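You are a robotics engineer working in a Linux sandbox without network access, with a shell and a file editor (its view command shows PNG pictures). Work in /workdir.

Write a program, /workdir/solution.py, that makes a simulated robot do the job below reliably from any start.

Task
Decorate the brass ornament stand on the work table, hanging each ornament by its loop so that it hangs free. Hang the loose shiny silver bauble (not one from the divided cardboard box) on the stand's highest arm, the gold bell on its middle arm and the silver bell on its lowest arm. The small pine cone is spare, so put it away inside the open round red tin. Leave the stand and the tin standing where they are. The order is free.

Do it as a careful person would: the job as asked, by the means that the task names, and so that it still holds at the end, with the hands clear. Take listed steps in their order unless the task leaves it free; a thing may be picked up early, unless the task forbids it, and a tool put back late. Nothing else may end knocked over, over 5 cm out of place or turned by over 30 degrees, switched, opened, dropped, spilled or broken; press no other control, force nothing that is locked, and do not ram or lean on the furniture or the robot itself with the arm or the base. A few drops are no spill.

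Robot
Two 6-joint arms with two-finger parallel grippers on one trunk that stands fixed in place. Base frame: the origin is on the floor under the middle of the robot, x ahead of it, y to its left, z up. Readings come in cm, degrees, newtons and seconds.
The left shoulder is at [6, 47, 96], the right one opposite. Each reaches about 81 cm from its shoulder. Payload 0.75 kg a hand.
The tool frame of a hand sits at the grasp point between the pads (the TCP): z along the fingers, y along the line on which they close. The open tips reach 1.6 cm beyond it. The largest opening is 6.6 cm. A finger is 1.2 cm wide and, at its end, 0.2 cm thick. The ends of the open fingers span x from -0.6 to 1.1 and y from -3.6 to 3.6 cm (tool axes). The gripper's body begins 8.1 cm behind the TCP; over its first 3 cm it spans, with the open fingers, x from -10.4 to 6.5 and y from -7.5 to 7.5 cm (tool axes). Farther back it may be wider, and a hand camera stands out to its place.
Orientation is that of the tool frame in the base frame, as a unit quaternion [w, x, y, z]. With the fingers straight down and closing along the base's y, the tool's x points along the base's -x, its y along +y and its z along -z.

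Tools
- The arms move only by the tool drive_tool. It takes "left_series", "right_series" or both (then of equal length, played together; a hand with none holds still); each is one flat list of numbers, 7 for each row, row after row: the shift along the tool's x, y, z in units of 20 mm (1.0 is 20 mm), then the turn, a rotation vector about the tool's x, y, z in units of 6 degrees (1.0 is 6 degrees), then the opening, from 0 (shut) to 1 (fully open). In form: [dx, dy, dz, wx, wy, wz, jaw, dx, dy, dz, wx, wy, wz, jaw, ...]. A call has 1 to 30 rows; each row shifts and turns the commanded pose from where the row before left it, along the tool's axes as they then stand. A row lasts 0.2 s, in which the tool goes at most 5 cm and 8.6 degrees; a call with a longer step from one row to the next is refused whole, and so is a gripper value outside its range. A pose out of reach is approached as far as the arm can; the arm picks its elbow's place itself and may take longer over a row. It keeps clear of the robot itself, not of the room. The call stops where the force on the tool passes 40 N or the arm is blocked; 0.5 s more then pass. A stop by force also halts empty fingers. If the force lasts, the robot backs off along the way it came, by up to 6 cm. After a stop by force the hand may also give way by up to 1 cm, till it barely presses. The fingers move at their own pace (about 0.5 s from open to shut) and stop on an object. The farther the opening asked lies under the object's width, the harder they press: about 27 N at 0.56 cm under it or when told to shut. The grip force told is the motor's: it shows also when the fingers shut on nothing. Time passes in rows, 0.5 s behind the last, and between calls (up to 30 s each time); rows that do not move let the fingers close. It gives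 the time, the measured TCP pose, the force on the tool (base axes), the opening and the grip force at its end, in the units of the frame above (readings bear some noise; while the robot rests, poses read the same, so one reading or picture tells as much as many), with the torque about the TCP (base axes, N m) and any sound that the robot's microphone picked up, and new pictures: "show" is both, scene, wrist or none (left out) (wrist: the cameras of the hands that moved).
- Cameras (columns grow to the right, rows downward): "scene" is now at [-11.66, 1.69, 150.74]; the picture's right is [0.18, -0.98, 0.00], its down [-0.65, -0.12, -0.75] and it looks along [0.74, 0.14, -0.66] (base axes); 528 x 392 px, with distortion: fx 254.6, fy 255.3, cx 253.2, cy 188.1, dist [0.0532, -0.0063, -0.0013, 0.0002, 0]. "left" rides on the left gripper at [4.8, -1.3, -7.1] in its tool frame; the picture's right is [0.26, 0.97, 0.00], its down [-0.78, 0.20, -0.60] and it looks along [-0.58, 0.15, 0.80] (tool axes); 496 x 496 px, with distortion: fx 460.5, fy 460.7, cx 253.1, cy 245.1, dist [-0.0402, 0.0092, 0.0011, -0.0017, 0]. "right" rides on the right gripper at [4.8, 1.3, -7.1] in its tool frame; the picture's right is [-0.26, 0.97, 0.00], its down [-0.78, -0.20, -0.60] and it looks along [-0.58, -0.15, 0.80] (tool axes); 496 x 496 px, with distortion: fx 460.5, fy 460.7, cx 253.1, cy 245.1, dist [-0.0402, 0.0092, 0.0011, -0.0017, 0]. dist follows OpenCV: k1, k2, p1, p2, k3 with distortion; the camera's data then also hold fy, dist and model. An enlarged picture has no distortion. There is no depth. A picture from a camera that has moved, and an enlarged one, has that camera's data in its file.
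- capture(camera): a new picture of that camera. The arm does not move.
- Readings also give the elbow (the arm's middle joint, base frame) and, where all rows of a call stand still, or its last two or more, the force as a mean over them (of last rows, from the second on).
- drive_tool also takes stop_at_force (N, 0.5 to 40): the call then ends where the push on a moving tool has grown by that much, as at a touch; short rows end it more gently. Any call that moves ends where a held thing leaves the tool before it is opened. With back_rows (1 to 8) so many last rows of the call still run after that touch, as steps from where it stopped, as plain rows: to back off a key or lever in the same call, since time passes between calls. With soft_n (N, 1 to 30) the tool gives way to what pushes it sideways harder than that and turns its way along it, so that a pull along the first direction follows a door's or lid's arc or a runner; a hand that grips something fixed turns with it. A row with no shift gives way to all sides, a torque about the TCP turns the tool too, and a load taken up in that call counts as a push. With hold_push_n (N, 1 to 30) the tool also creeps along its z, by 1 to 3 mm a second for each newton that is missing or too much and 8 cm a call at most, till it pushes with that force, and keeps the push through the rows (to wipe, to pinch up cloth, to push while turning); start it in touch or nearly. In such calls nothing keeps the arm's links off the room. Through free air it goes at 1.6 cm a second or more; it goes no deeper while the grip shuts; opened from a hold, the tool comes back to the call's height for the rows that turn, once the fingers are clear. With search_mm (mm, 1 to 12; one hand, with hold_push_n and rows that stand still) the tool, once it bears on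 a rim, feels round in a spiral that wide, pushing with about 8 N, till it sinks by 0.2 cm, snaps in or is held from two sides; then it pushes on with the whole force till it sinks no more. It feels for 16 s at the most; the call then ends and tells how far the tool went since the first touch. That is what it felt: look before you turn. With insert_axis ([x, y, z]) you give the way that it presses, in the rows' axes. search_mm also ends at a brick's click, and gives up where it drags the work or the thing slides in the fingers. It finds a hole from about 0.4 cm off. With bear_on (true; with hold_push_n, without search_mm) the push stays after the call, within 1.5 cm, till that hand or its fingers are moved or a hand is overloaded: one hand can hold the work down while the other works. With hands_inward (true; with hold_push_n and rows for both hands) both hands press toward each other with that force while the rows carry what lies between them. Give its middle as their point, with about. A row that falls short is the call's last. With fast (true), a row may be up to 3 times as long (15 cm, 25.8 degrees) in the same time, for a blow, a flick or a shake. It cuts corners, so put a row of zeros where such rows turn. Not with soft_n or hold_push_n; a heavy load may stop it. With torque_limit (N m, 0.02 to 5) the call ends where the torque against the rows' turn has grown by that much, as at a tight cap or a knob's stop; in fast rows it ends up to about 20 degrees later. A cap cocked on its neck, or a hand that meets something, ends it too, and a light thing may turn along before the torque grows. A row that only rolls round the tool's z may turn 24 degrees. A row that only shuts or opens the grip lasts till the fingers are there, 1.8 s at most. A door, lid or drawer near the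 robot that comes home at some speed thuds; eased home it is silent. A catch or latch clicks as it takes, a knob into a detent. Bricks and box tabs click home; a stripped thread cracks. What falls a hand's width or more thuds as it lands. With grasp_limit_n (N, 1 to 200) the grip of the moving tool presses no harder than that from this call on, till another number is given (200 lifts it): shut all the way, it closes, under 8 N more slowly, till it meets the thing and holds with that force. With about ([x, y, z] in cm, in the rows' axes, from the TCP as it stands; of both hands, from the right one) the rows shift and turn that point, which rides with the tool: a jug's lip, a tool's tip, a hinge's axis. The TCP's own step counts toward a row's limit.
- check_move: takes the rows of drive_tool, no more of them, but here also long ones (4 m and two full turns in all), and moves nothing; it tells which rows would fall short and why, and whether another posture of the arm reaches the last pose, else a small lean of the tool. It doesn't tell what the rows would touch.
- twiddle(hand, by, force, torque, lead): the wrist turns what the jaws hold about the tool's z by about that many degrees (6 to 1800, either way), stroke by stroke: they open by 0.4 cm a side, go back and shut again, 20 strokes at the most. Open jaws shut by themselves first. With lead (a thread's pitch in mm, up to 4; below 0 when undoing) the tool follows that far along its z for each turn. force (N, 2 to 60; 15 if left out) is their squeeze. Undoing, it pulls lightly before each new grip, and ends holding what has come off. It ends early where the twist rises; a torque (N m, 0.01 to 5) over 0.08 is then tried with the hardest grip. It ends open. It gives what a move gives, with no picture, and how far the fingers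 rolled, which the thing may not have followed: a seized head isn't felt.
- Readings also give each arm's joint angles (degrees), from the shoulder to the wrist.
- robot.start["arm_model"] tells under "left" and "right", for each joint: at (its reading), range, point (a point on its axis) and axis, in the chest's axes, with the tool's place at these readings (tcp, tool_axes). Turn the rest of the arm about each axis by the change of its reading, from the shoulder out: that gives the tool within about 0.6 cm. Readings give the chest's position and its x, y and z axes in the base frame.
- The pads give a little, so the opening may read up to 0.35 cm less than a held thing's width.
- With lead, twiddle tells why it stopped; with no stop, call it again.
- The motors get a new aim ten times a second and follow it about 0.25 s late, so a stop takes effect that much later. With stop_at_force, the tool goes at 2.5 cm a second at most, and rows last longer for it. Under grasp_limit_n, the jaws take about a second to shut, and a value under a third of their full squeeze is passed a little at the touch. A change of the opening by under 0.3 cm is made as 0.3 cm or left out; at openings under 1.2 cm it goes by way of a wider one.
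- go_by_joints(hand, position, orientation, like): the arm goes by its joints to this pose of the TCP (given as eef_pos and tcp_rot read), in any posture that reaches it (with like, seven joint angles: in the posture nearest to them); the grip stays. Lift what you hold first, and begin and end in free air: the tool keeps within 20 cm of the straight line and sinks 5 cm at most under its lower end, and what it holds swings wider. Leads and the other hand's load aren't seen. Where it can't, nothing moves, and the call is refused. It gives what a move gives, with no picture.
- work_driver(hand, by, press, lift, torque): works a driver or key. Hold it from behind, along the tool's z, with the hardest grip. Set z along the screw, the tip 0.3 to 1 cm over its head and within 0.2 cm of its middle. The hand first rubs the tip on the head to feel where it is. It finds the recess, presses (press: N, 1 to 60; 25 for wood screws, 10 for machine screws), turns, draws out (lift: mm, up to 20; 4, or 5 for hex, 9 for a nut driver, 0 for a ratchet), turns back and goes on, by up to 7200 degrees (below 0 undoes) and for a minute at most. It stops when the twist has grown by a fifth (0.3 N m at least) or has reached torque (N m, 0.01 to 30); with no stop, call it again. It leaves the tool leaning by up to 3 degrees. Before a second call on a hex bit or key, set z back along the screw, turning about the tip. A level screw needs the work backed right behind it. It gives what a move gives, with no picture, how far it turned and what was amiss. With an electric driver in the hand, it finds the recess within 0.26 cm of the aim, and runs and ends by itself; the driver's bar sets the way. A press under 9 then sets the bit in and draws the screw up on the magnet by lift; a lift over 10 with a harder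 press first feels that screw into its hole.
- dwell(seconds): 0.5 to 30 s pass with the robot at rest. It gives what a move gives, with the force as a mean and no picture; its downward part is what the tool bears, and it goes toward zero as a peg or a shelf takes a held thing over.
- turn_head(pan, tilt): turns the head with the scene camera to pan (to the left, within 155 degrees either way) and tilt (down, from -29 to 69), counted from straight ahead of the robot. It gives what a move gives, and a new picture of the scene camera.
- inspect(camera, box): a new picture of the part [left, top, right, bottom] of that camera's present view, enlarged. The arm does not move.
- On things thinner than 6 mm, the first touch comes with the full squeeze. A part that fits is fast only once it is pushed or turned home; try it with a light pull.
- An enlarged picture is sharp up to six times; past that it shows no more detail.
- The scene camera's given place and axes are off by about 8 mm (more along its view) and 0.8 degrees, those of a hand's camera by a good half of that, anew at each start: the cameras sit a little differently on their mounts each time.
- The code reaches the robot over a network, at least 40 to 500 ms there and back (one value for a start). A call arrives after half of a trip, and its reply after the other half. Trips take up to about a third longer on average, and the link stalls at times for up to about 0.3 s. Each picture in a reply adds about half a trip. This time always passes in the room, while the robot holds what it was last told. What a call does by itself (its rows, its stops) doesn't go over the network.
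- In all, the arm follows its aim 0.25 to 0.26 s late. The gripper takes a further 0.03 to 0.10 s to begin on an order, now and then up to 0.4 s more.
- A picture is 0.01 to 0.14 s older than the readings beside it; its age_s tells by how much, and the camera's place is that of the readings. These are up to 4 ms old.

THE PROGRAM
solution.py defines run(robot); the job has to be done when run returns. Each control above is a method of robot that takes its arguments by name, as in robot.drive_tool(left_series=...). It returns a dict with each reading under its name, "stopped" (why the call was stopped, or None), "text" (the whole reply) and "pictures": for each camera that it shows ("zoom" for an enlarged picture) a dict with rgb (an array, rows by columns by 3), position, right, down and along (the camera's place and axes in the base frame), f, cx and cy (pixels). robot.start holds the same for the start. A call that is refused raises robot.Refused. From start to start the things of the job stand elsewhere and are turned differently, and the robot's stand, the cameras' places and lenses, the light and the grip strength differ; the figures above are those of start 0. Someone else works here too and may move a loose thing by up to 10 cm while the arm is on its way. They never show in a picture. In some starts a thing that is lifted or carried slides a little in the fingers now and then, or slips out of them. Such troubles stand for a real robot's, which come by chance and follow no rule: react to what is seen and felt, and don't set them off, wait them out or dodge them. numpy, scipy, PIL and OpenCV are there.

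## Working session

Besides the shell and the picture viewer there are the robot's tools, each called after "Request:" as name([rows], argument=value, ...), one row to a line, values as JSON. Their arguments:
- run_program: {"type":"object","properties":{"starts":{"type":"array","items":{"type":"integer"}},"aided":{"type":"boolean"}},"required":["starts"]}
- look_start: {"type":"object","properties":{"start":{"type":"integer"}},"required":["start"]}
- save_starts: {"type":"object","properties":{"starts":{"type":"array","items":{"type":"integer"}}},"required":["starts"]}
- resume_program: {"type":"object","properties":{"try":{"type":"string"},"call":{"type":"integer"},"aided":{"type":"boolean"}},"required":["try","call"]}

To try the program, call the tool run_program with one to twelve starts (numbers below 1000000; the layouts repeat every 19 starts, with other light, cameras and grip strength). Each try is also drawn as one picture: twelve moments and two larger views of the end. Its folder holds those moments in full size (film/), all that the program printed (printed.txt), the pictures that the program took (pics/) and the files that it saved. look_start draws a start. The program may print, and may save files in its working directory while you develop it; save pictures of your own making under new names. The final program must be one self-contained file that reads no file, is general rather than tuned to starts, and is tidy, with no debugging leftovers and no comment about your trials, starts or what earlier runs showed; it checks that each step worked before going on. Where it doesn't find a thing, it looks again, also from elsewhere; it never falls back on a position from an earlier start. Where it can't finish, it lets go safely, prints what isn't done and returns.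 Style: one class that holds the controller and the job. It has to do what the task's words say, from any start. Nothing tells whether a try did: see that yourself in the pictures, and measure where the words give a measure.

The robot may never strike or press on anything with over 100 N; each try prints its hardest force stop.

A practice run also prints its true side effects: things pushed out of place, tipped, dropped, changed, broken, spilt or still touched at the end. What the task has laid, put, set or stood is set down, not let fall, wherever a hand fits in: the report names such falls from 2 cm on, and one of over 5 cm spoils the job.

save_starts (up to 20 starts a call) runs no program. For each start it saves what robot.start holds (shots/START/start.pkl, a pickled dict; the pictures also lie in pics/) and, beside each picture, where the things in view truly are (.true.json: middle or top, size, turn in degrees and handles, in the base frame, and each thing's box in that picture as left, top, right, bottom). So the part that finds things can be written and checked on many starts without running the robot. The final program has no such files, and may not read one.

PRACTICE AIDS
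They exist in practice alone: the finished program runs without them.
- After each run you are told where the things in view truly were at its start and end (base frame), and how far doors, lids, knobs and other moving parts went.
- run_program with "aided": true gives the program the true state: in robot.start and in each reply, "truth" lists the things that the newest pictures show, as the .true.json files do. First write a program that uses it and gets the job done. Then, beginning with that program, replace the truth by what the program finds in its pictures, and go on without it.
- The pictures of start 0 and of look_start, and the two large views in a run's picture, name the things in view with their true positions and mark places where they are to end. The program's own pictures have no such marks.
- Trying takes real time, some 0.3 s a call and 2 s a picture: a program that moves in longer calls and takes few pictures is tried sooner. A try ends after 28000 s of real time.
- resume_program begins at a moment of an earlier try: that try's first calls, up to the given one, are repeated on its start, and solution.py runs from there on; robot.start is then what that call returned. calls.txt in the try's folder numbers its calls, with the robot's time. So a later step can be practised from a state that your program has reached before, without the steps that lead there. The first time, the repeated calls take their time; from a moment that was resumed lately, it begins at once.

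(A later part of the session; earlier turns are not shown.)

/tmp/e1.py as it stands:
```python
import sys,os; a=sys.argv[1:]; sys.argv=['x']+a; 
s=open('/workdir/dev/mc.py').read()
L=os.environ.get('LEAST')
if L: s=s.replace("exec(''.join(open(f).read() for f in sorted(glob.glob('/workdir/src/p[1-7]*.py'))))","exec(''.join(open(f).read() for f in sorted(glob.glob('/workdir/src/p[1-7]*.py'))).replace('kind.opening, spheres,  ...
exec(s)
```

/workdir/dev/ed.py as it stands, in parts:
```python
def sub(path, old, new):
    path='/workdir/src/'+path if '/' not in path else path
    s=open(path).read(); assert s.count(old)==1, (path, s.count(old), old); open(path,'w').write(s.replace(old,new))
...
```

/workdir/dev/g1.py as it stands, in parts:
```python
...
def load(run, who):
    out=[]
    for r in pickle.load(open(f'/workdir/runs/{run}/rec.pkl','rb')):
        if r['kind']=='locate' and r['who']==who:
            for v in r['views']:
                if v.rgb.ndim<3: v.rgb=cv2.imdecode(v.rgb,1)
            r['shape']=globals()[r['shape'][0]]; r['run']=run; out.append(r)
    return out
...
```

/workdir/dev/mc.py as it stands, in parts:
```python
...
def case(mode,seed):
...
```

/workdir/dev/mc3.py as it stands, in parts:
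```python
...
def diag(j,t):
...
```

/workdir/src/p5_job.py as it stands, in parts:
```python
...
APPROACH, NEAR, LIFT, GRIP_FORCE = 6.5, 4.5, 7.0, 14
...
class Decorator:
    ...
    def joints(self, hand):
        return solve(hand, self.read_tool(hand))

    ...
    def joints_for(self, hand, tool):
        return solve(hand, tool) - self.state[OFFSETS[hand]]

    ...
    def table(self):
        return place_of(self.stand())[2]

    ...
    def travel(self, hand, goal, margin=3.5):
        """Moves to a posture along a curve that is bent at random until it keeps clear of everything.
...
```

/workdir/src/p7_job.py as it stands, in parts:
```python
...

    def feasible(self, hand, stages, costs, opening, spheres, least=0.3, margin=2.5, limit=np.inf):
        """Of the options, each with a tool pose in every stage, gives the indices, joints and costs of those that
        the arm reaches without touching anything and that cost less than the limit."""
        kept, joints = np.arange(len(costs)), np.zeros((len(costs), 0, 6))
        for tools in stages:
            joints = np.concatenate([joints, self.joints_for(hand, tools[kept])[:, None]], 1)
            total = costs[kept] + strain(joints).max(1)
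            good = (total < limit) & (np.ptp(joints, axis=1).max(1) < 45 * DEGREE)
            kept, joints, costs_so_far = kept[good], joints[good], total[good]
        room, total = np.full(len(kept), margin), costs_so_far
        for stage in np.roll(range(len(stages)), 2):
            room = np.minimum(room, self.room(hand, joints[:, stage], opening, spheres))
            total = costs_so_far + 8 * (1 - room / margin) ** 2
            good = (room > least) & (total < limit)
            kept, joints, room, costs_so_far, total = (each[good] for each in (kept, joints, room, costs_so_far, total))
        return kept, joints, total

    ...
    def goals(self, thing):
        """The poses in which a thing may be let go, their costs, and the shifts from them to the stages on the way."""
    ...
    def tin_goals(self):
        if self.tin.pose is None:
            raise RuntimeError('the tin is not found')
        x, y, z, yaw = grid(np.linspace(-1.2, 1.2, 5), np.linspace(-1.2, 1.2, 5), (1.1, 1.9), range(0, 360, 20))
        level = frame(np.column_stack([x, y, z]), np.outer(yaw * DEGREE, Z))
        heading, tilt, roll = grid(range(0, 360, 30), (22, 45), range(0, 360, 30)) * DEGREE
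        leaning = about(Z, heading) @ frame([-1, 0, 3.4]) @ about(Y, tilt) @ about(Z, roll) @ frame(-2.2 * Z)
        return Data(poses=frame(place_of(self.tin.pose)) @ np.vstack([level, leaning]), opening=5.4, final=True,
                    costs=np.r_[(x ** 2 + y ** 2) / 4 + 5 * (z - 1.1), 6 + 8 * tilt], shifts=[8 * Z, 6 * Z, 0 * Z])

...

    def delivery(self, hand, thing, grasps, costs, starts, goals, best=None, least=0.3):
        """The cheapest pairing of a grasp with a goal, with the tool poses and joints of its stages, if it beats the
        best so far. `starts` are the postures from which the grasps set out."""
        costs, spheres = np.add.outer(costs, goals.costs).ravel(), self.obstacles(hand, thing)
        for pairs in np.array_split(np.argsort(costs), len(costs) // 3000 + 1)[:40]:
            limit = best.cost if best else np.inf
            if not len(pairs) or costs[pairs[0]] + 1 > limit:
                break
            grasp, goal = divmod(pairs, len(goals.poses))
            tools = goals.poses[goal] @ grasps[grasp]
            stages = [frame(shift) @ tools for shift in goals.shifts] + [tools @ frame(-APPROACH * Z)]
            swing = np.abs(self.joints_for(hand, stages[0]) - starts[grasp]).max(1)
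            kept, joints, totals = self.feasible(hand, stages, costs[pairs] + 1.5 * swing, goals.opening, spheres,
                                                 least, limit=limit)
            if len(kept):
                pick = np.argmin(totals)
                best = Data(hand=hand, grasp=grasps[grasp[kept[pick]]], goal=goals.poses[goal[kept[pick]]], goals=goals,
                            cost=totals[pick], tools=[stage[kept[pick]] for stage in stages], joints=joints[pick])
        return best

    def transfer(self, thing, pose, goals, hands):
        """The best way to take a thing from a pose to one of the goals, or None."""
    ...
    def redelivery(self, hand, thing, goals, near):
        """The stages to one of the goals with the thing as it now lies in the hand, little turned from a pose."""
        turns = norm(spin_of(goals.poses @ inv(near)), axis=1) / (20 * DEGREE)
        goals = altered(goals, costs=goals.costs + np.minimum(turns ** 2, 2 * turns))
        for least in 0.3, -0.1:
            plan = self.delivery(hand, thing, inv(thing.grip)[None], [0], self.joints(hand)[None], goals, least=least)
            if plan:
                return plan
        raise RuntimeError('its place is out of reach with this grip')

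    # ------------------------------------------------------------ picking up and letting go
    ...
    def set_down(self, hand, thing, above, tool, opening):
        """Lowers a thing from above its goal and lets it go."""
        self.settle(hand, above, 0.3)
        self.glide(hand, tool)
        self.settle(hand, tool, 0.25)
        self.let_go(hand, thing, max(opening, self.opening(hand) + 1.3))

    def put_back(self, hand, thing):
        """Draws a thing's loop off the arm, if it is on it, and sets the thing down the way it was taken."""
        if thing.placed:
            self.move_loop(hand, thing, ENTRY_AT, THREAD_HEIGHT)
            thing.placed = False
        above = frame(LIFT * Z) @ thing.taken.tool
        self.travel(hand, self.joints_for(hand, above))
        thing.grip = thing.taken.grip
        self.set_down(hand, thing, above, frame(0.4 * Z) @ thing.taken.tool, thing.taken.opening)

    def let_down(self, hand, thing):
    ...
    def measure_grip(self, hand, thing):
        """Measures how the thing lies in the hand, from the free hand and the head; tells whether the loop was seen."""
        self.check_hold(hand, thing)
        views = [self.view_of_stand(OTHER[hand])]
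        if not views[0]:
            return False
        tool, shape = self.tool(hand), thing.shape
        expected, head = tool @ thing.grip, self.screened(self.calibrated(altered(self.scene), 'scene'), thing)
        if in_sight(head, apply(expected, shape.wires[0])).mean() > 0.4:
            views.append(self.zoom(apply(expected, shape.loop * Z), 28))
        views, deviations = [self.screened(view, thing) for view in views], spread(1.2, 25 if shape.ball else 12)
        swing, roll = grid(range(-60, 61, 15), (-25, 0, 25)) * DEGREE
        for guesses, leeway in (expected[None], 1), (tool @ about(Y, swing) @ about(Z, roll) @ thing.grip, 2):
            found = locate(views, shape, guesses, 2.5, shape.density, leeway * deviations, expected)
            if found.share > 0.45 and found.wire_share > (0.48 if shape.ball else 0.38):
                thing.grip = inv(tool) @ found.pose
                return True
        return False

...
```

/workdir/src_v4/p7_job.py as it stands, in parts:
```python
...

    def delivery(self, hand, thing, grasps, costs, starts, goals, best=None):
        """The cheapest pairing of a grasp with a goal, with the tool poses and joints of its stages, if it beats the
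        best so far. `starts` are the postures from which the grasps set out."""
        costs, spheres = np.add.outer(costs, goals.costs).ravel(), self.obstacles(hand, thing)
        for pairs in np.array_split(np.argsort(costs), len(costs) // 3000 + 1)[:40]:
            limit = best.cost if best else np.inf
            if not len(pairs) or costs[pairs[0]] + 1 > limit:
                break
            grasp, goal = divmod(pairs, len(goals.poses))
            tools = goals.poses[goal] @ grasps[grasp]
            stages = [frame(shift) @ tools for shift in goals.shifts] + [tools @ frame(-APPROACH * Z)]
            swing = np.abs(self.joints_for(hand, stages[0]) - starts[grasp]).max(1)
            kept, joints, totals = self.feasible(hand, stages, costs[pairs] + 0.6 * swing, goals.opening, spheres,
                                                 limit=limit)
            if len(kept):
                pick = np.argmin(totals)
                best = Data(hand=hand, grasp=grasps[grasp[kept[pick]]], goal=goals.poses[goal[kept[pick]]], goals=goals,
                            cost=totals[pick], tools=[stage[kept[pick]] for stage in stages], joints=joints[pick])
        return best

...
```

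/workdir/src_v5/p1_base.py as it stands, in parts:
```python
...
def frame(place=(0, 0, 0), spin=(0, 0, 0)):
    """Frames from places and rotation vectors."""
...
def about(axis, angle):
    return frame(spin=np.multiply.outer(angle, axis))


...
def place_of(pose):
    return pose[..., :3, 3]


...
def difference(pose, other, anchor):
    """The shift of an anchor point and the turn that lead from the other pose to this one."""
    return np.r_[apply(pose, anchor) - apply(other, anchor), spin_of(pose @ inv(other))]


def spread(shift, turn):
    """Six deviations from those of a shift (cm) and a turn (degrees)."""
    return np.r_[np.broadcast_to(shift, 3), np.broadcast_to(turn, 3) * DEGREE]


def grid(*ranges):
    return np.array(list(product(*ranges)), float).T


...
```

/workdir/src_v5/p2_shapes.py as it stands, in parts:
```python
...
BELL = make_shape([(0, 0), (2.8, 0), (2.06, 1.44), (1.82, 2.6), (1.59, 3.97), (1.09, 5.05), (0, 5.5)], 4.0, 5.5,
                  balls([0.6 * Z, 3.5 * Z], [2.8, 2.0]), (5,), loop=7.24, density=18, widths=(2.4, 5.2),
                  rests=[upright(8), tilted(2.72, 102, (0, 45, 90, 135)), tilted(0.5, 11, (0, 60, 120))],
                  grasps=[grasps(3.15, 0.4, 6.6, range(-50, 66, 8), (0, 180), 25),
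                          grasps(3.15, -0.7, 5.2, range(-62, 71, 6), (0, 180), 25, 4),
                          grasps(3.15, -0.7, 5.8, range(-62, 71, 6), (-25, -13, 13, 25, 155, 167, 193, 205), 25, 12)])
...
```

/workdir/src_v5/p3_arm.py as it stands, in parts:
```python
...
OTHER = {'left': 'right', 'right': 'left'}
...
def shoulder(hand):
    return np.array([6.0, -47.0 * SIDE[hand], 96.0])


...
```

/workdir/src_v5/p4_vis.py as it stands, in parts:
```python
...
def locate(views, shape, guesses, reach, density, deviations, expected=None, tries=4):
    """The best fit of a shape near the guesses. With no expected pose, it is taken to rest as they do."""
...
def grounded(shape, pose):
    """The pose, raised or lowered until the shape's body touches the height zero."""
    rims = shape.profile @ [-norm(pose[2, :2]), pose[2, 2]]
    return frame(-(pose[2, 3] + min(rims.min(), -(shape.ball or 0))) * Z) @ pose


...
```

```bash
cd /workdir; pkill -f e1.py; python3 - <<'E'
import sys; sys.path.insert(0,'dev')
from ed import *
sub('p7_job.py','grid(np.linspace(-1.2, 1.2, 5), np.linspace(-1.2, 1.2, 5), (1.1, 1.9), range(0, 360, 20))','grid((-1.2, 0, 1.2), (-1.2, 0, 1.2), (1.1, 1.9), range(0, 360, 15))')
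sub('p7_job.py','''spheres, least=0.3, margin=2.5, limit=np.inf):
        """Of the options, each with a tool pose in every stage, gives the indices, joints and costs of those that
        the arm reaches without touching anything and that cost less than the limit."""''','''spheres, least=-0.25, margin=2.5, limit=np.inf):
        """Of the options, each with a tool pose in every stage, gives the indices, joints and costs of those that
        the arm reaches with the least room and that cost less than the limit. A near brush is dear."""''')
sub('p7_job.py','total = costs_so_far + 8 * (1 - room / margin) ** 2\n','total = costs_so_far + 8 * (1 - room / margin) ** 2 + 30 * np.maximum(0.3 - room, 0)\n')
sub('p7_job.py','goals, best=None, least=0.3):','goals, best=None):')
sub('p7_job.py','''                                                 least, limit=limit)''','''                                                 limit=limit)''')
sub('p7_job.py','''        for least in 0.3, -0.1:
            plan = self.delivery(hand, thing, inv(thing.grip)[None], [0], self.joints(hand)[None], goals, least=least)
            if plan:
                return plan
        raise RuntimeError('its place is out of reach with this grip')
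''','''        plan = self.delivery(hand, thing, inv(thing.grip)[None], [0], self.joints(hand)[None], goals)
        if not plan:
            raise RuntimeError('its place is out of reach with this grip')
        return plan
''')
E
export OMP_NUM_THREADS=1; (timeout 560 python3 dev/mc.py drop 0 152 > /tmp/e_a.txt 2>&1 &); (timeout 250 python3 dev/mc.py plain 0 76;  timeout 300 python3 dev/mc.py moved 0 152) > /tmp/e_b.txt 2>&1; sleep 10; cat /tmp/e_a.txt; echo; cat /tmp/e_b.txt
```

```text
4 gold bell X [69.6 12.7 77.9] rel [12.3 10.6] axis [-0.6 -0.8 -0.2] 0s
10 gold bell X [71.7 18.2 77.9] rel [10.9 12.6] axis [ 0.1  1.  -0.2] 0s
11 gold bell X [68.5 22.9 77.9] rel [ 7.6 17.2] axis [-0.2 -1.  -0.2] 0s
61 pine cone r20 r16 l14 X [ 45.5 -15.9  78. ] rel [-11.8 -18.1] axis [ 1.   0.2 -0.2] 16s

gold bell l4|l12|l6|l4|l10|l4|l4|l6|l8|l4|l7|l7|l5|l4|l8|l5|l4|l6|l6
silver bauble l12|l14|l14|l12|l13|l12|l11|l14|l14|l12|l14|l14|l13|l11|l14|l13|l12|l14|l14
silver bell l11|l4|l6|r4|r11|r6|r5|l8|l6|r8|l6|l5|l7|r4|l3|l9|r6|l5|l3
pine cone r6|r11|r5|r5|r5|r5|r5|r6|r7|r6|r5|r5|r5|r5|r5|r5|r5|r5|r5
cpu 47
21 silver bauble X [76.4 19.3 79. ] rel [15.5 13.7] axis [ 0.7  0.7 -0.4] 0s
28 silver bauble X [73.4 12.3 79. ] rel [19.6 13.8] axis [ 0.7  0.7 -0.4] 0s
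29 silver bauble X [81.6 29.  79. ] rel [20.7 23.3] axis [ 0.7  0.7 -0.4] 0s
33 silver bauble X [79.5 23.8 79. ] rel [18.7 18.1] axis [ 0.7  0.7 -0.4] 0s
34 silver bauble X [80.6 23.5 79. ] rel [23.4 21.4] axis [ 0.7  0.7 -0.4] 0s
35 silver bauble X [76.7 16.  79. ] rel [22.9 17.4] axis [ 0.7  0.7 -0.4] 0s
98 silver bauble X [76.3 16.6 79. ] rel [22.6 18.1] axis [ 0.7  0.7 -0.4] 0s
106 silver bauble X [79.1 26.3 79. ] rel [18.3 20.7] axis [ 0.7  0.7 -0.4] 0s
110 silver bauble X [77.8 20.3 79. ] rel [20.6 18.2] axis [ 0.7  0.7 -0.4] 0s
112 silver bauble X [81.6 32.9 79. ] rel [20.8 27.2] axis [ 0.7  0.7 -0.4] 0s
113 silver bauble X [79.3 28.9 79. ] rel [18.5 23.3] axis [ 0.7  0.7 -0.4] 0s
gold bell l3|l5|l10|l15|l20|l3|l3|l19 l5|l10|l9|l17|l8|l10|l9|l14|l3|l3|l9|l6|l12|l17 l13|l11|l8|l10|l10|l12 l6|l5|l10|l11|l6|l8|l12|l8|l8|l9|l4|l5|l11
silver bauble l10|l12|X|l9|l16|l10|l11|l11|l16|X|X|l13|l17|l11|X|X|X|l15|l17|l8|l21|l16|X|l9|l18|l15|l20|l11|l26 l14|l16|X|l13|l16|l10|X|l12|X|X
silver bell r10|l4|l8|r10|r14|l4|r3|r11|l16|l7|l6|l3|r6|r10|l4|r13|r4|r13|l5|r11|l7|l5|r7|r11|r15|r10|r11|r32 l6|r6|r8|r17 r17|r7|r3|l4|r6|r3|l7|l14
pine cone r6|r10|r5|r5|r5|r5|r5|r6|r8|r5|r5|r5|r5|r6|r11|r5|r5|r5|r5|r6|r10|r5|r5|r5|r5|r5|r9|r7|r5|r5|r5|r5|r5|r10|r5|r6|r6|r6
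cpu 86
```

```bash
cd /workdir; cat /tmp/e_a.txt; grep -H TRUTH runs/*/log.txt | cut -c1-140 | head -40; grep -l "has moved\|not where it was" runs/01[1-4]*/log.txt; ls runs/014_start120
```

```text
4 gold bell X [69.6 12.7 77.9] rel [12.3 10.6] axis [-0.6 -0.8 -0.2] 0s
10 gold bell X [71.7 18.2 77.9] rel [10.9 12.6] axis [ 0.1  1.  -0.2] 0s
11 gold bell X [68.5 22.9 77.9] rel [ 7.6 17.2] axis [-0.2 -1.  -0.2] 0s
61 pine cone r20 r16 l14 X [ 45.5 -15.9  78. ] rel [-11.8 -18.1] axis [ 1.   0.2 -0.2] 16s
runs/009_start0/log.txt: 173.4 c62   TRUTH silver bauble [67.8 19.8 79. ] -> [68.7 19.  79. ] [ 0.7   0.61 -0.36]
runs/009_start0/log.txt: 174.8 c63   TRUTH silver bauble [68.7 19.  79. ] -> [68.4 19.7 79. ] [ 0.74  0.54 -0.39]
runs/009_start1/log.txt: 214.5 c81   TRUTH silver bell [46.   0.7 76. ] -> [39.2 -4.4 76. ] [0. 0. 1.]
runs/009_start4/log.txt: 214.6 c72   TRUTH silver bauble [71.4 23.3 79. ] -> [72.1 22.7 79. ] [ 0.68  0.63 -0.37]
runs/009_start8/log.txt: 559.9 c205   TRUTH silver bauble [ 55.2   9.5 102.2] -> [ 56.1  10.4 102. ] [0. 0. 1.]
runs/010_start22/log.txt: 285.6 c88   TRUTH silver bell [39.2 -8.4 76. ] -> [ 45.  -15.9  76. ] [0. 0. 1.]
runs/010_start31/log.txt: 328.5 c102   TRUTH pine cone [ 39.2 -12.   76. ] -> [ 38.7 -13.2  76. ] [0. 0. 1.]
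runs/011_start22/log.txt: 383.8 c127   TRUTH pine cone [ 35.9 -17.   76. ] -> [ 35.4 -19.2  76. ] [0. 0. 1.]
runs/011_start34/log.txt: 362.8 c113   TRUTH silver bauble [ 52.1   7.9 102. ] -> [ 52.2   6.9 101.9] [0. 0. 1.]
runs/011_start37/log.txt: 680.5 c208   TRUTH pine cone [ 47.7 -13.   77.1] -> [ 47.9 -12.3  77.2] [ 0.74 -0.17  0.66]
runs/012_start42/log.txt: 384.8 c117   TRUTH silver bauble [ 52.3   8.  102.1] -> [ 51.9   6.9 102. ] [ 0.01 -0.02  1.  ]
runs/012_start43/log.txt: 363.1 c129   TRUTH silver bell [39.3 -7.6 76. ] -> [ 42.  -12.1  76. ] [0. 0. 1.]
runs/012_start46/log.txt: 346.9 c113   TRUTH silver bauble [ 55.5  12.  102. ] -> [ 55.4  10.9 101.9] [0. 0. 1.]
runs/012_start47/log.txt: 261.4 c85   TRUTH silver bell [39.  -8.6 76. ] -> [ 44.  -14.1  76. ] [0. 0. 1.]
runs/015_start50/log.txt: 495.3 c134   TRUTH silver bell [41.9 -2.5 76. ] -> [41.2 -0.5 76. ] [0. 0. 1.]
runs/015_start50/log.txt: 934.7 c263   TRUTH silver bell [41.2 -0.5 76. ] -> [41.7 -6.8 76. ] [0. 0. 1.]
runs/015_start51/log.txt: 415.9 c127   TRUTH silver bell [35.4 -9.9 76. ] -> [ 30.1 -13.7  76. ] [0. 0. 1.]
runs/015_start52/log.txt: 131.6 c41   TRUTH silver bauble [74.9 26.8 79. ] -> [76.1 28.5 79. ] [ 0.6   0.69 -0.39]
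runs/015_start53/log.txt: 390.8 c127   TRUTH silver bell [42.4 -2.8 76. ] -> [45.9 -6.8 76. ] [0. 0. 1.]
runs/015_start56/log.txt: 131.5 c41   TRUTH silver bauble [74.9 26.8 79. ] -> [76.2 30.5 79. ] [-0.77  0.6  -0.19]
runs/015_start58/log.txt: 384.9 c123   TRUTH silver bell [46.   0.7 76. ] -> [40.4 -2.4 76. ] [0. 0. 1.]
runs/015_start58/log.txt: 903.2 c279   TRUTH pine cone [57.4 -0.4 78.6] -> [56.8  0.4 78.6] [-0.88 -0.45 -0.16]
runs/015_start58/log.txt:1053.5 c330   TRUTH pine cone [45.8 -2.6 78.6] -> [45.  -4.8 78.6] [ 0.84 -0.52 -0.16]
runs/015_start58/log.txt:1319.8 c420   TRUTH pine cone [54.2 -2.5 78.4] -> [54.4 -3.4 78.4] [-1.   -0.07 -0.07]
runs/015_start58/log.txt:1333.3 c425   TRUTH pine cone [54.3 -1.9 78.7] -> [54.  -1.2 78.6] [-0.97 -0.21 -0.16]
runs/011_start34/log.txt
runs/012_start42/log.txt
runs/012_start43/log.txt
runs/012_start47/log.txt
runs/014_start119/log.txt
calls.txt
film
film.png
log.txt
o001_0_search.jpg
o002_0_track_stand.jpg
o003_0_track_stand.jpg
o004_0_search.jpg
o005_0_search.jpg
o006_0_search.jpg
o007_0_search.jpg
o008_0_search.jpg
o010_0_learn_from_stand.jpg
o012_0_learn_from_stand.jpg
o014_0_learn_from_stand.jpg
o016_0_learn_from_stand.jpg
o018_0_learn_from_stand.jpg
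o020_0_learn_from_stand.jpg
o021_0_learn_from_stand.jpg
o022_0_confirm.jpg
o023_0_confirm.jpg
o024_0_confirm.jpg
o025_0_confirm.jpg
o026_0_confirm.jpg
o027_0_go_and_see.jpg
o028_0_pick_up.jpg
o029_0_pick_up.jpg
o030_0_learn_from_stand.jpg
o031_0_learn_from_stand.jpg
o032_0_measure_grip.jpg
o032_1_measure_grip.jpg
o033_0_learn_from_stand.jpg
o034_0_measure_grip.jpg
o034_1_measure_grip.jpg
o035_0_learn_from_stand.jpg
o036_0_confirm.jpg
o037_0_find_hanging.jpg
o038_0_confirm.jpg
o039_0_confirm.jpg
o040_0_confirm.jpg
o041_0_go_and_see.jpg
o042_0_pick_up.jpg
o043_0_pick_up.jpg
o044_0_learn_from_stand.jpg
o045_0_learn_from_stand.jpg
o046_0_measure_grip.jpg
o047_0_learn_from_stand.jpg
o048_0_measure_grip.jpg
o049_0_learn_from_stand.jpg
o050_0_confirm.jpg
o051_0_find_hanging.jpg
o052_0_confirm.jpg
o053_0_confirm.jpg
o054_0_go_and_see.jpg
o055_0_pick_up.jpg
o056_0_pick_up.jpg
o057_0_learn_from_stand.jpg
o058_0_learn_from_stand.jpg
o059_0_measure_grip.jpg
o060_0_learn_from_stand.jpg
o061_0_measure_grip.jpg
o062_0_learn_from_stand.jpg
o063_0_measure_grip.jpg
o064_0_learn_from_stand.jpg
o065_0_confirm.jpg
o066_0_find_hanging.jpg
o067_0_confirm.jpg
o068_0_go_and_see.jpg
o069_0_pick_up.jpg
o070_0_pick_up.jpg
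o071_0_stow.jpg
o072_0_stow.jpg
o072_1_stow.jpg
o073_0_stow.jpg
o074_0_stow.jpg
o074_1_stow.jpg
o075_0_learn_from_stand.jpg
o076_0_confirm.jpg
o077_0_learn_from_stand.jpg
o078_0_confirm.jpg
o079_0_find_hanging.jpg
o080_0_find_hanging.jpg
o081_0_find_hanging.jpg
o082_0_learn_from_stand.jpg
o083_0_find_hanging.jpg
pics
printed.txt
rec.pkl
solution.py
```

```bash
cd /workdir; cat > /tmp/d2.py <<'E'
exec(open('/workdir/dev/mc3.py').read())
for seed in 21,28,35,112:
    j,t,n=case('moved',seed); print(norm((place_of(t.pose)-shoulder('left'))[:2])); diag(j,t)
E
OMP_NUM_THREADS=1 timeout 200 python3 /tmp/d2.py | grep -v right; sleep 100; cat /tmp/e_a.txt
```

```text
75.63580322017378
silver bauble [76.4 19.3 79. ] [ 0.7  0.7 -0.4] [0.3 0.3 0.9] table 76.0
   6.6 left ik 0 table 0 obst 0 loop 0 max -9.0 -9.0
   6.6 left ik 0 table 0 obst 0 loop 0 max -9.0 -9.0
X
75.75749215894628
silver bauble [73.4 12.3 79. ] [ 0.7  0.7 -0.4] [0.3 0.3 0.9] table 76.0
   6.6 left ik 0 table 0 obst 0 loop 0 max -9.0 -9.0
   6.6 left ik 0 table 0 obst 0 loop 0 max -9.0 -9.0
X
77.20325863756958
silver bauble [76.7 16.  79. ] [ 0.7  0.7 -0.4] [0.3 0.3 0.9] table 76.0
   6.6 left ik 0 table 0 obst 0 loop 0 max -9.0 -9.0
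   6.6 left ik 0 table 0 obst 0 loop 0 max -9.0 -9.0
X
76.95761972366148
silver bauble [81.6 32.9 79. ] [ 0.7  0.7 -0.4] [0.3 0.3 0.9] table 76.0
   6.6 left ik 0 table 0 obst 0 loop 0 max -9.0 -9.0
   6.6 left ik 0 table 0 obst 0 loop 0 max -9.0 -9.0
X
4 gold bell X [69.6 12.7 77.9] rel [12.3 10.6] axis [-0.6 -0.8 -0.2] 0s
10 gold bell X [71.7 18.2 77.9] rel [10.9 12.6] axis [ 0.1  1.  -0.2] 0s
11 gold bell X [68.5 22.9 77.9] rel [ 7.6 17.2] axis [-0.2 -1.  -0.2] 0s
61 pine cone r20 r16 l14 X [ 45.5 -15.9  78. ] rel [-11.8 -18.1] axis [ 1.   0.2 -0.2] 16s
122 silver bell X [47.7 -1.6 77.9] rel [-13.2  -7.2] axis [-0.9 -0.3 -0.2] 0s
134 pine cone r25 r15 r13 X [ 58.9 -10.2  78. ] rel [ -2.  -15.9] axis [ 0.1  1.  -0.2] 5s
```

```bash
cd /workdir; cat dev/g1.py | head -30; cat /tmp/e_a.txt | tail -6
```

```text
exec(open('/workdir/dev/lib.py').read())
import types
def load(run, who):
    out=[]
    for r in pickle.load(open(f'/workdir/runs/{run}/rec.pkl','rb')):
        if r['kind']=='locate' and r['who']==who:
            for v in r['views']:
                if v.rgb.ndim<3: v.rgb=cv2.imdecode(v.rgb,1)
            r['shape']=globals()[r['shape'][0]]; r['run']=run; out.append(r)
    return out
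if __name__=='__main__':
    cases=[]
    for s in (0,8,4,1):
        for r in load(f'009_start{s}','measure_grip'):
            if r['args'][1]==2:
                cases.append(dict(run=r['run'],n=r['n'],views=r['views'],shape='BELL' if r['shape'] is BELL else 'BAUBLE',expected=r['args'][4],truth=r['truth'],stand=r['stand']))
    print(len(cases)); pickle.dump(cases,open('/workdir/dev/grip_cases.pkl','wb'))
4 gold bell X [69.6 12.7 77.9] rel [12.3 10.6] axis [-0.6 -0.8 -0.2] 0s
10 gold bell X [71.7 18.2 77.9] rel [10.9 12.6] axis [ 0.1  1.  -0.2] 0s
11 gold bell X [68.5 22.9 77.9] rel [ 7.6 17.2] axis [-0.2 -1.  -0.2] 0s
61 pine cone r20 r16 l14 X [ 45.5 -15.9  78. ] rel [-11.8 -18.1] axis [ 1.   0.2 -0.2] 16s
122 silver bell X [47.7 -1.6 77.9] rel [-13.2  -7.2] axis [-0.9 -0.3 -0.2] 0s
134 pine cone r25 r15 r13 X [ 58.9 -10.2  78. ] rel [ -2.  -15.9] axis [ 0.1  1.  -0.2] 5s
```

```bash
cd /workdir; pgrep -fa mc.py; cat > /tmp/c1.py <<'E'
__name__='x'
exec(open('/workdir/dev/g1.py').read())
R=load('015_start59','measure_grip')
for r in R:
    if r['n'] in (50,53,56,59):
        e=r['args'][4]; sw=[q for q in R if q['n']==r['n']+1][0]['args'][0]
        for name,g,lee,ex in (('slid',frame(-3.5*Z)@sw,3,e),('slid2',frame(-3.5*Z)@sw,2,frame(-3.5*Z)@e),('slid1',frame(-3.5*Z)@e[None],2,frame(-3.5*Z)@e)):
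            f=locate(r['views'],BELL,g,2.5,BELL.density,lee*spread(1.2,12),ex)
            print(r['n'],name,'%.2f %.2f %.2f'%(f.share,f.wire_share,f.seen),(difference(f.pose,e,BELL.middle)*[1,1,1,57,57,57]).round(1))
E
OMP_NUM_THREADS=1 timeout 300 python3 /tmp/c1.py; cat /tmp/e_a.txt | tail -5
```

```text
8192 timeout 560 python3 dev/mc.py drop 0 152
50 slid 0.68 0.36 0.54 [ 0.5  0.1 -3.8 -2.9  3.1 21. ]
50 slid2 0.66 0.31 0.55 [ 0.5  0.1 -3.8 -1.4  2.6 12. ]
50 slid1 0.66 0.30 0.55 [ 0.5  0.1 -3.8 -1.4  2.6 11.9]
53 slid 0.47 0.42 0.63 [ 0.4  0.  -4.3 -7.5  4.5 14.1]
53 slid2 0.42 0.48 0.68 [ 0.3  0.  -4.3 -2.8 -0.  -2.8]
53 slid1 0.50 0.49 0.63 [ 0.3  0.  -4.  -0.9 -0.3 14.2]
56 slid 0.63 0.41 0.53 [ 0.5  0.1 -3.9 -0.9  2.4 10.4]
56 slid2 0.63 0.43 0.53 [ 0.5  0.1 -3.9 -0.8  2.4 10.2]
56 slid1 0.62 0.43 0.53 [ 0.5  0.1 -3.9 -0.9  2.4 10.2]
59 slid 0.63 0.63 0.60 [ 0.5  0.4 -4.2 -5.5  4.2 17.5]
59 slid2 0.56 0.62 0.61 [ 0.6  0.4 -4.1 -6.3  2.4 18.8]
59 slid1 0.56 0.61 0.61 [ 0.6  0.4 -4.1 -6.2  2.4 18.8]
10 gold bell X [71.7 18.2 77.9] rel [10.9 12.6] axis [ 0.1  1.  -0.2] 0s
11 gold bell X [68.5 22.9 77.9] rel [ 7.6 17.2] axis [-0.2 -1.  -0.2] 0s
61 pine cone r20 r16 l14 X [ 45.5 -15.9  78. ] rel [-11.8 -18.1] axis [ 1.   0.2 -0.2] 16s
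122 silver bell X [47.7 -1.6 77.9] rel [-13.2  -7.2] axis [-0.9 -0.3 -0.2] 0s
134 pine cone r25 r15 r13 X [ 58.9 -10.2  78. ] rel [ -2.  -15.9] axis [ 0.1  1.  -0.2] 5s
```

```bash
cd /workdir; pkill -f mc.py; python3 - <<'E'
import sys; sys.path.insert(0,'dev')
from ed import *
sub('p7_job.py','''        for guesses, leeway in (expected[None], 1), (tool @ about(Y, swing) @ about(Z, roll) @ thing.grip, 2):
''','''        swung = tool @ about(Y, swing) @ about(Z, roll) @ thing.grip
        for guesses, leeway in (expected[None], 1), (swung, 2), (frame(-3.5 * Z) @ swung, 3):
''')
sub('p7_job.py','''        """Draws a thing's loop off the arm, if it is on it, and sets the thing down the way it was taken."""''',
'''        """Draws a thing's loop off the arm, if it is on it, and sets the thing down the way it was taken, but higher
        by what it has slid down in the fingers."""''')
sub('p7_job.py','''        above = frame(LIFT * Z) @ thing.taken.tool
        self.travel(hand, self.joints_for(hand, above))
        thing.grip = thing.taken.grip
        self.set_down(hand, thing, above, frame(0.4 * Z) @ thing.taken.tool, thing.taken.opening)
''','''        above, pose = frame(LIFT * Z) @ thing.taken.tool, thing.taken.tool @ thing.grip
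        slid = np.clip(self.table() + (grounded(thing.shape, pose) - pose)[2, 3], 0.4, LIFT)
        self.travel(hand, self.joints_for(hand, above))
        thing.grip = thing.taken.grip
        self.set_down(hand, thing, above, frame(slid * Z) @ thing.taken.tool, thing.taken.opening)
''')
E
dev/build.sh hooks; awk 'length>120' src/*.py; cat > /tmp/d3.py <<'E'
exec(open('/workdir/dev/mc3.py').read())
import cProfile,pstats
for seed in 61,134:
    j,t,n=case('drop',seed); print(n,place_of(j.tin.pose))
    for step in range(5):
        c=time.time(); g=j.goals(t); d=j.transfer(t,t.pose,g,OTHER); p=j.plan(t,OTHER)
        print(' direct',d and round(d.cost,1),'plan',p.hand,p.goals.final,round(p.cost,1),place_of(p.goal),p.goal[:3,2],'%.0fs'%(time.time()-c))
        if p.goals.final: break
        t.pose=frame(-0.3*Z)@p.goal
E
OMP_NUM_THREADS=1 timeout 300 python3 /tmp/d3.py
```

```text
1674 solution.py
4 [ 51.3 -21.   76. ]
 direct 47.3 plan right False 20.2 [ 41.  -12.   78.9] [ 1.   0.2 -0.2] 6s
 direct 39.9 plan right False 15.7 [ 45.  -12.6  78.9] [-0.7  0.7 -0.2] 7s
 direct 28.0 plan left False 14.1 [ 41.2 -11.6  76.3] [0. 0. 1.] 13s
 direct 5.0 plan right True 5.0 [ 51.3 -21.   77. ] [0. 0. 1.] 3s
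1 [ 68.  -15.4  76. ]
 direct 52.0 plan right False 25.0 [ 56.3 -11.9  78.9] [-0.6  0.7 -0.2] 1s
 direct 35.7 plan right False 15.5 [54.7 -9.9 78.9] [-0.9  0.4 -0.2] 3s
 direct 29.2 plan right False 13.4 [51.1 -8.3 76.3] [0. 0. 1.] 4s
 direct 10.5 plan right True 10.5 [ 68.  -15.4  77.9] [0. 0. 1.] 2s
```

```bash
cd /workdir; export OMP_NUM_THREADS=1; timeout 200 python3 dev/mock2.py 1 3 7 2>&1 | tail -5
```

```text
mock 1 calls 114 pics 35 sim s 290 cpu 10.2 []
mock 3 calls 115 pics 36 sim s 298 cpu 14.4 []
mock 7 calls 117 pics 35 sim s 308 cpu 10.5 []
```

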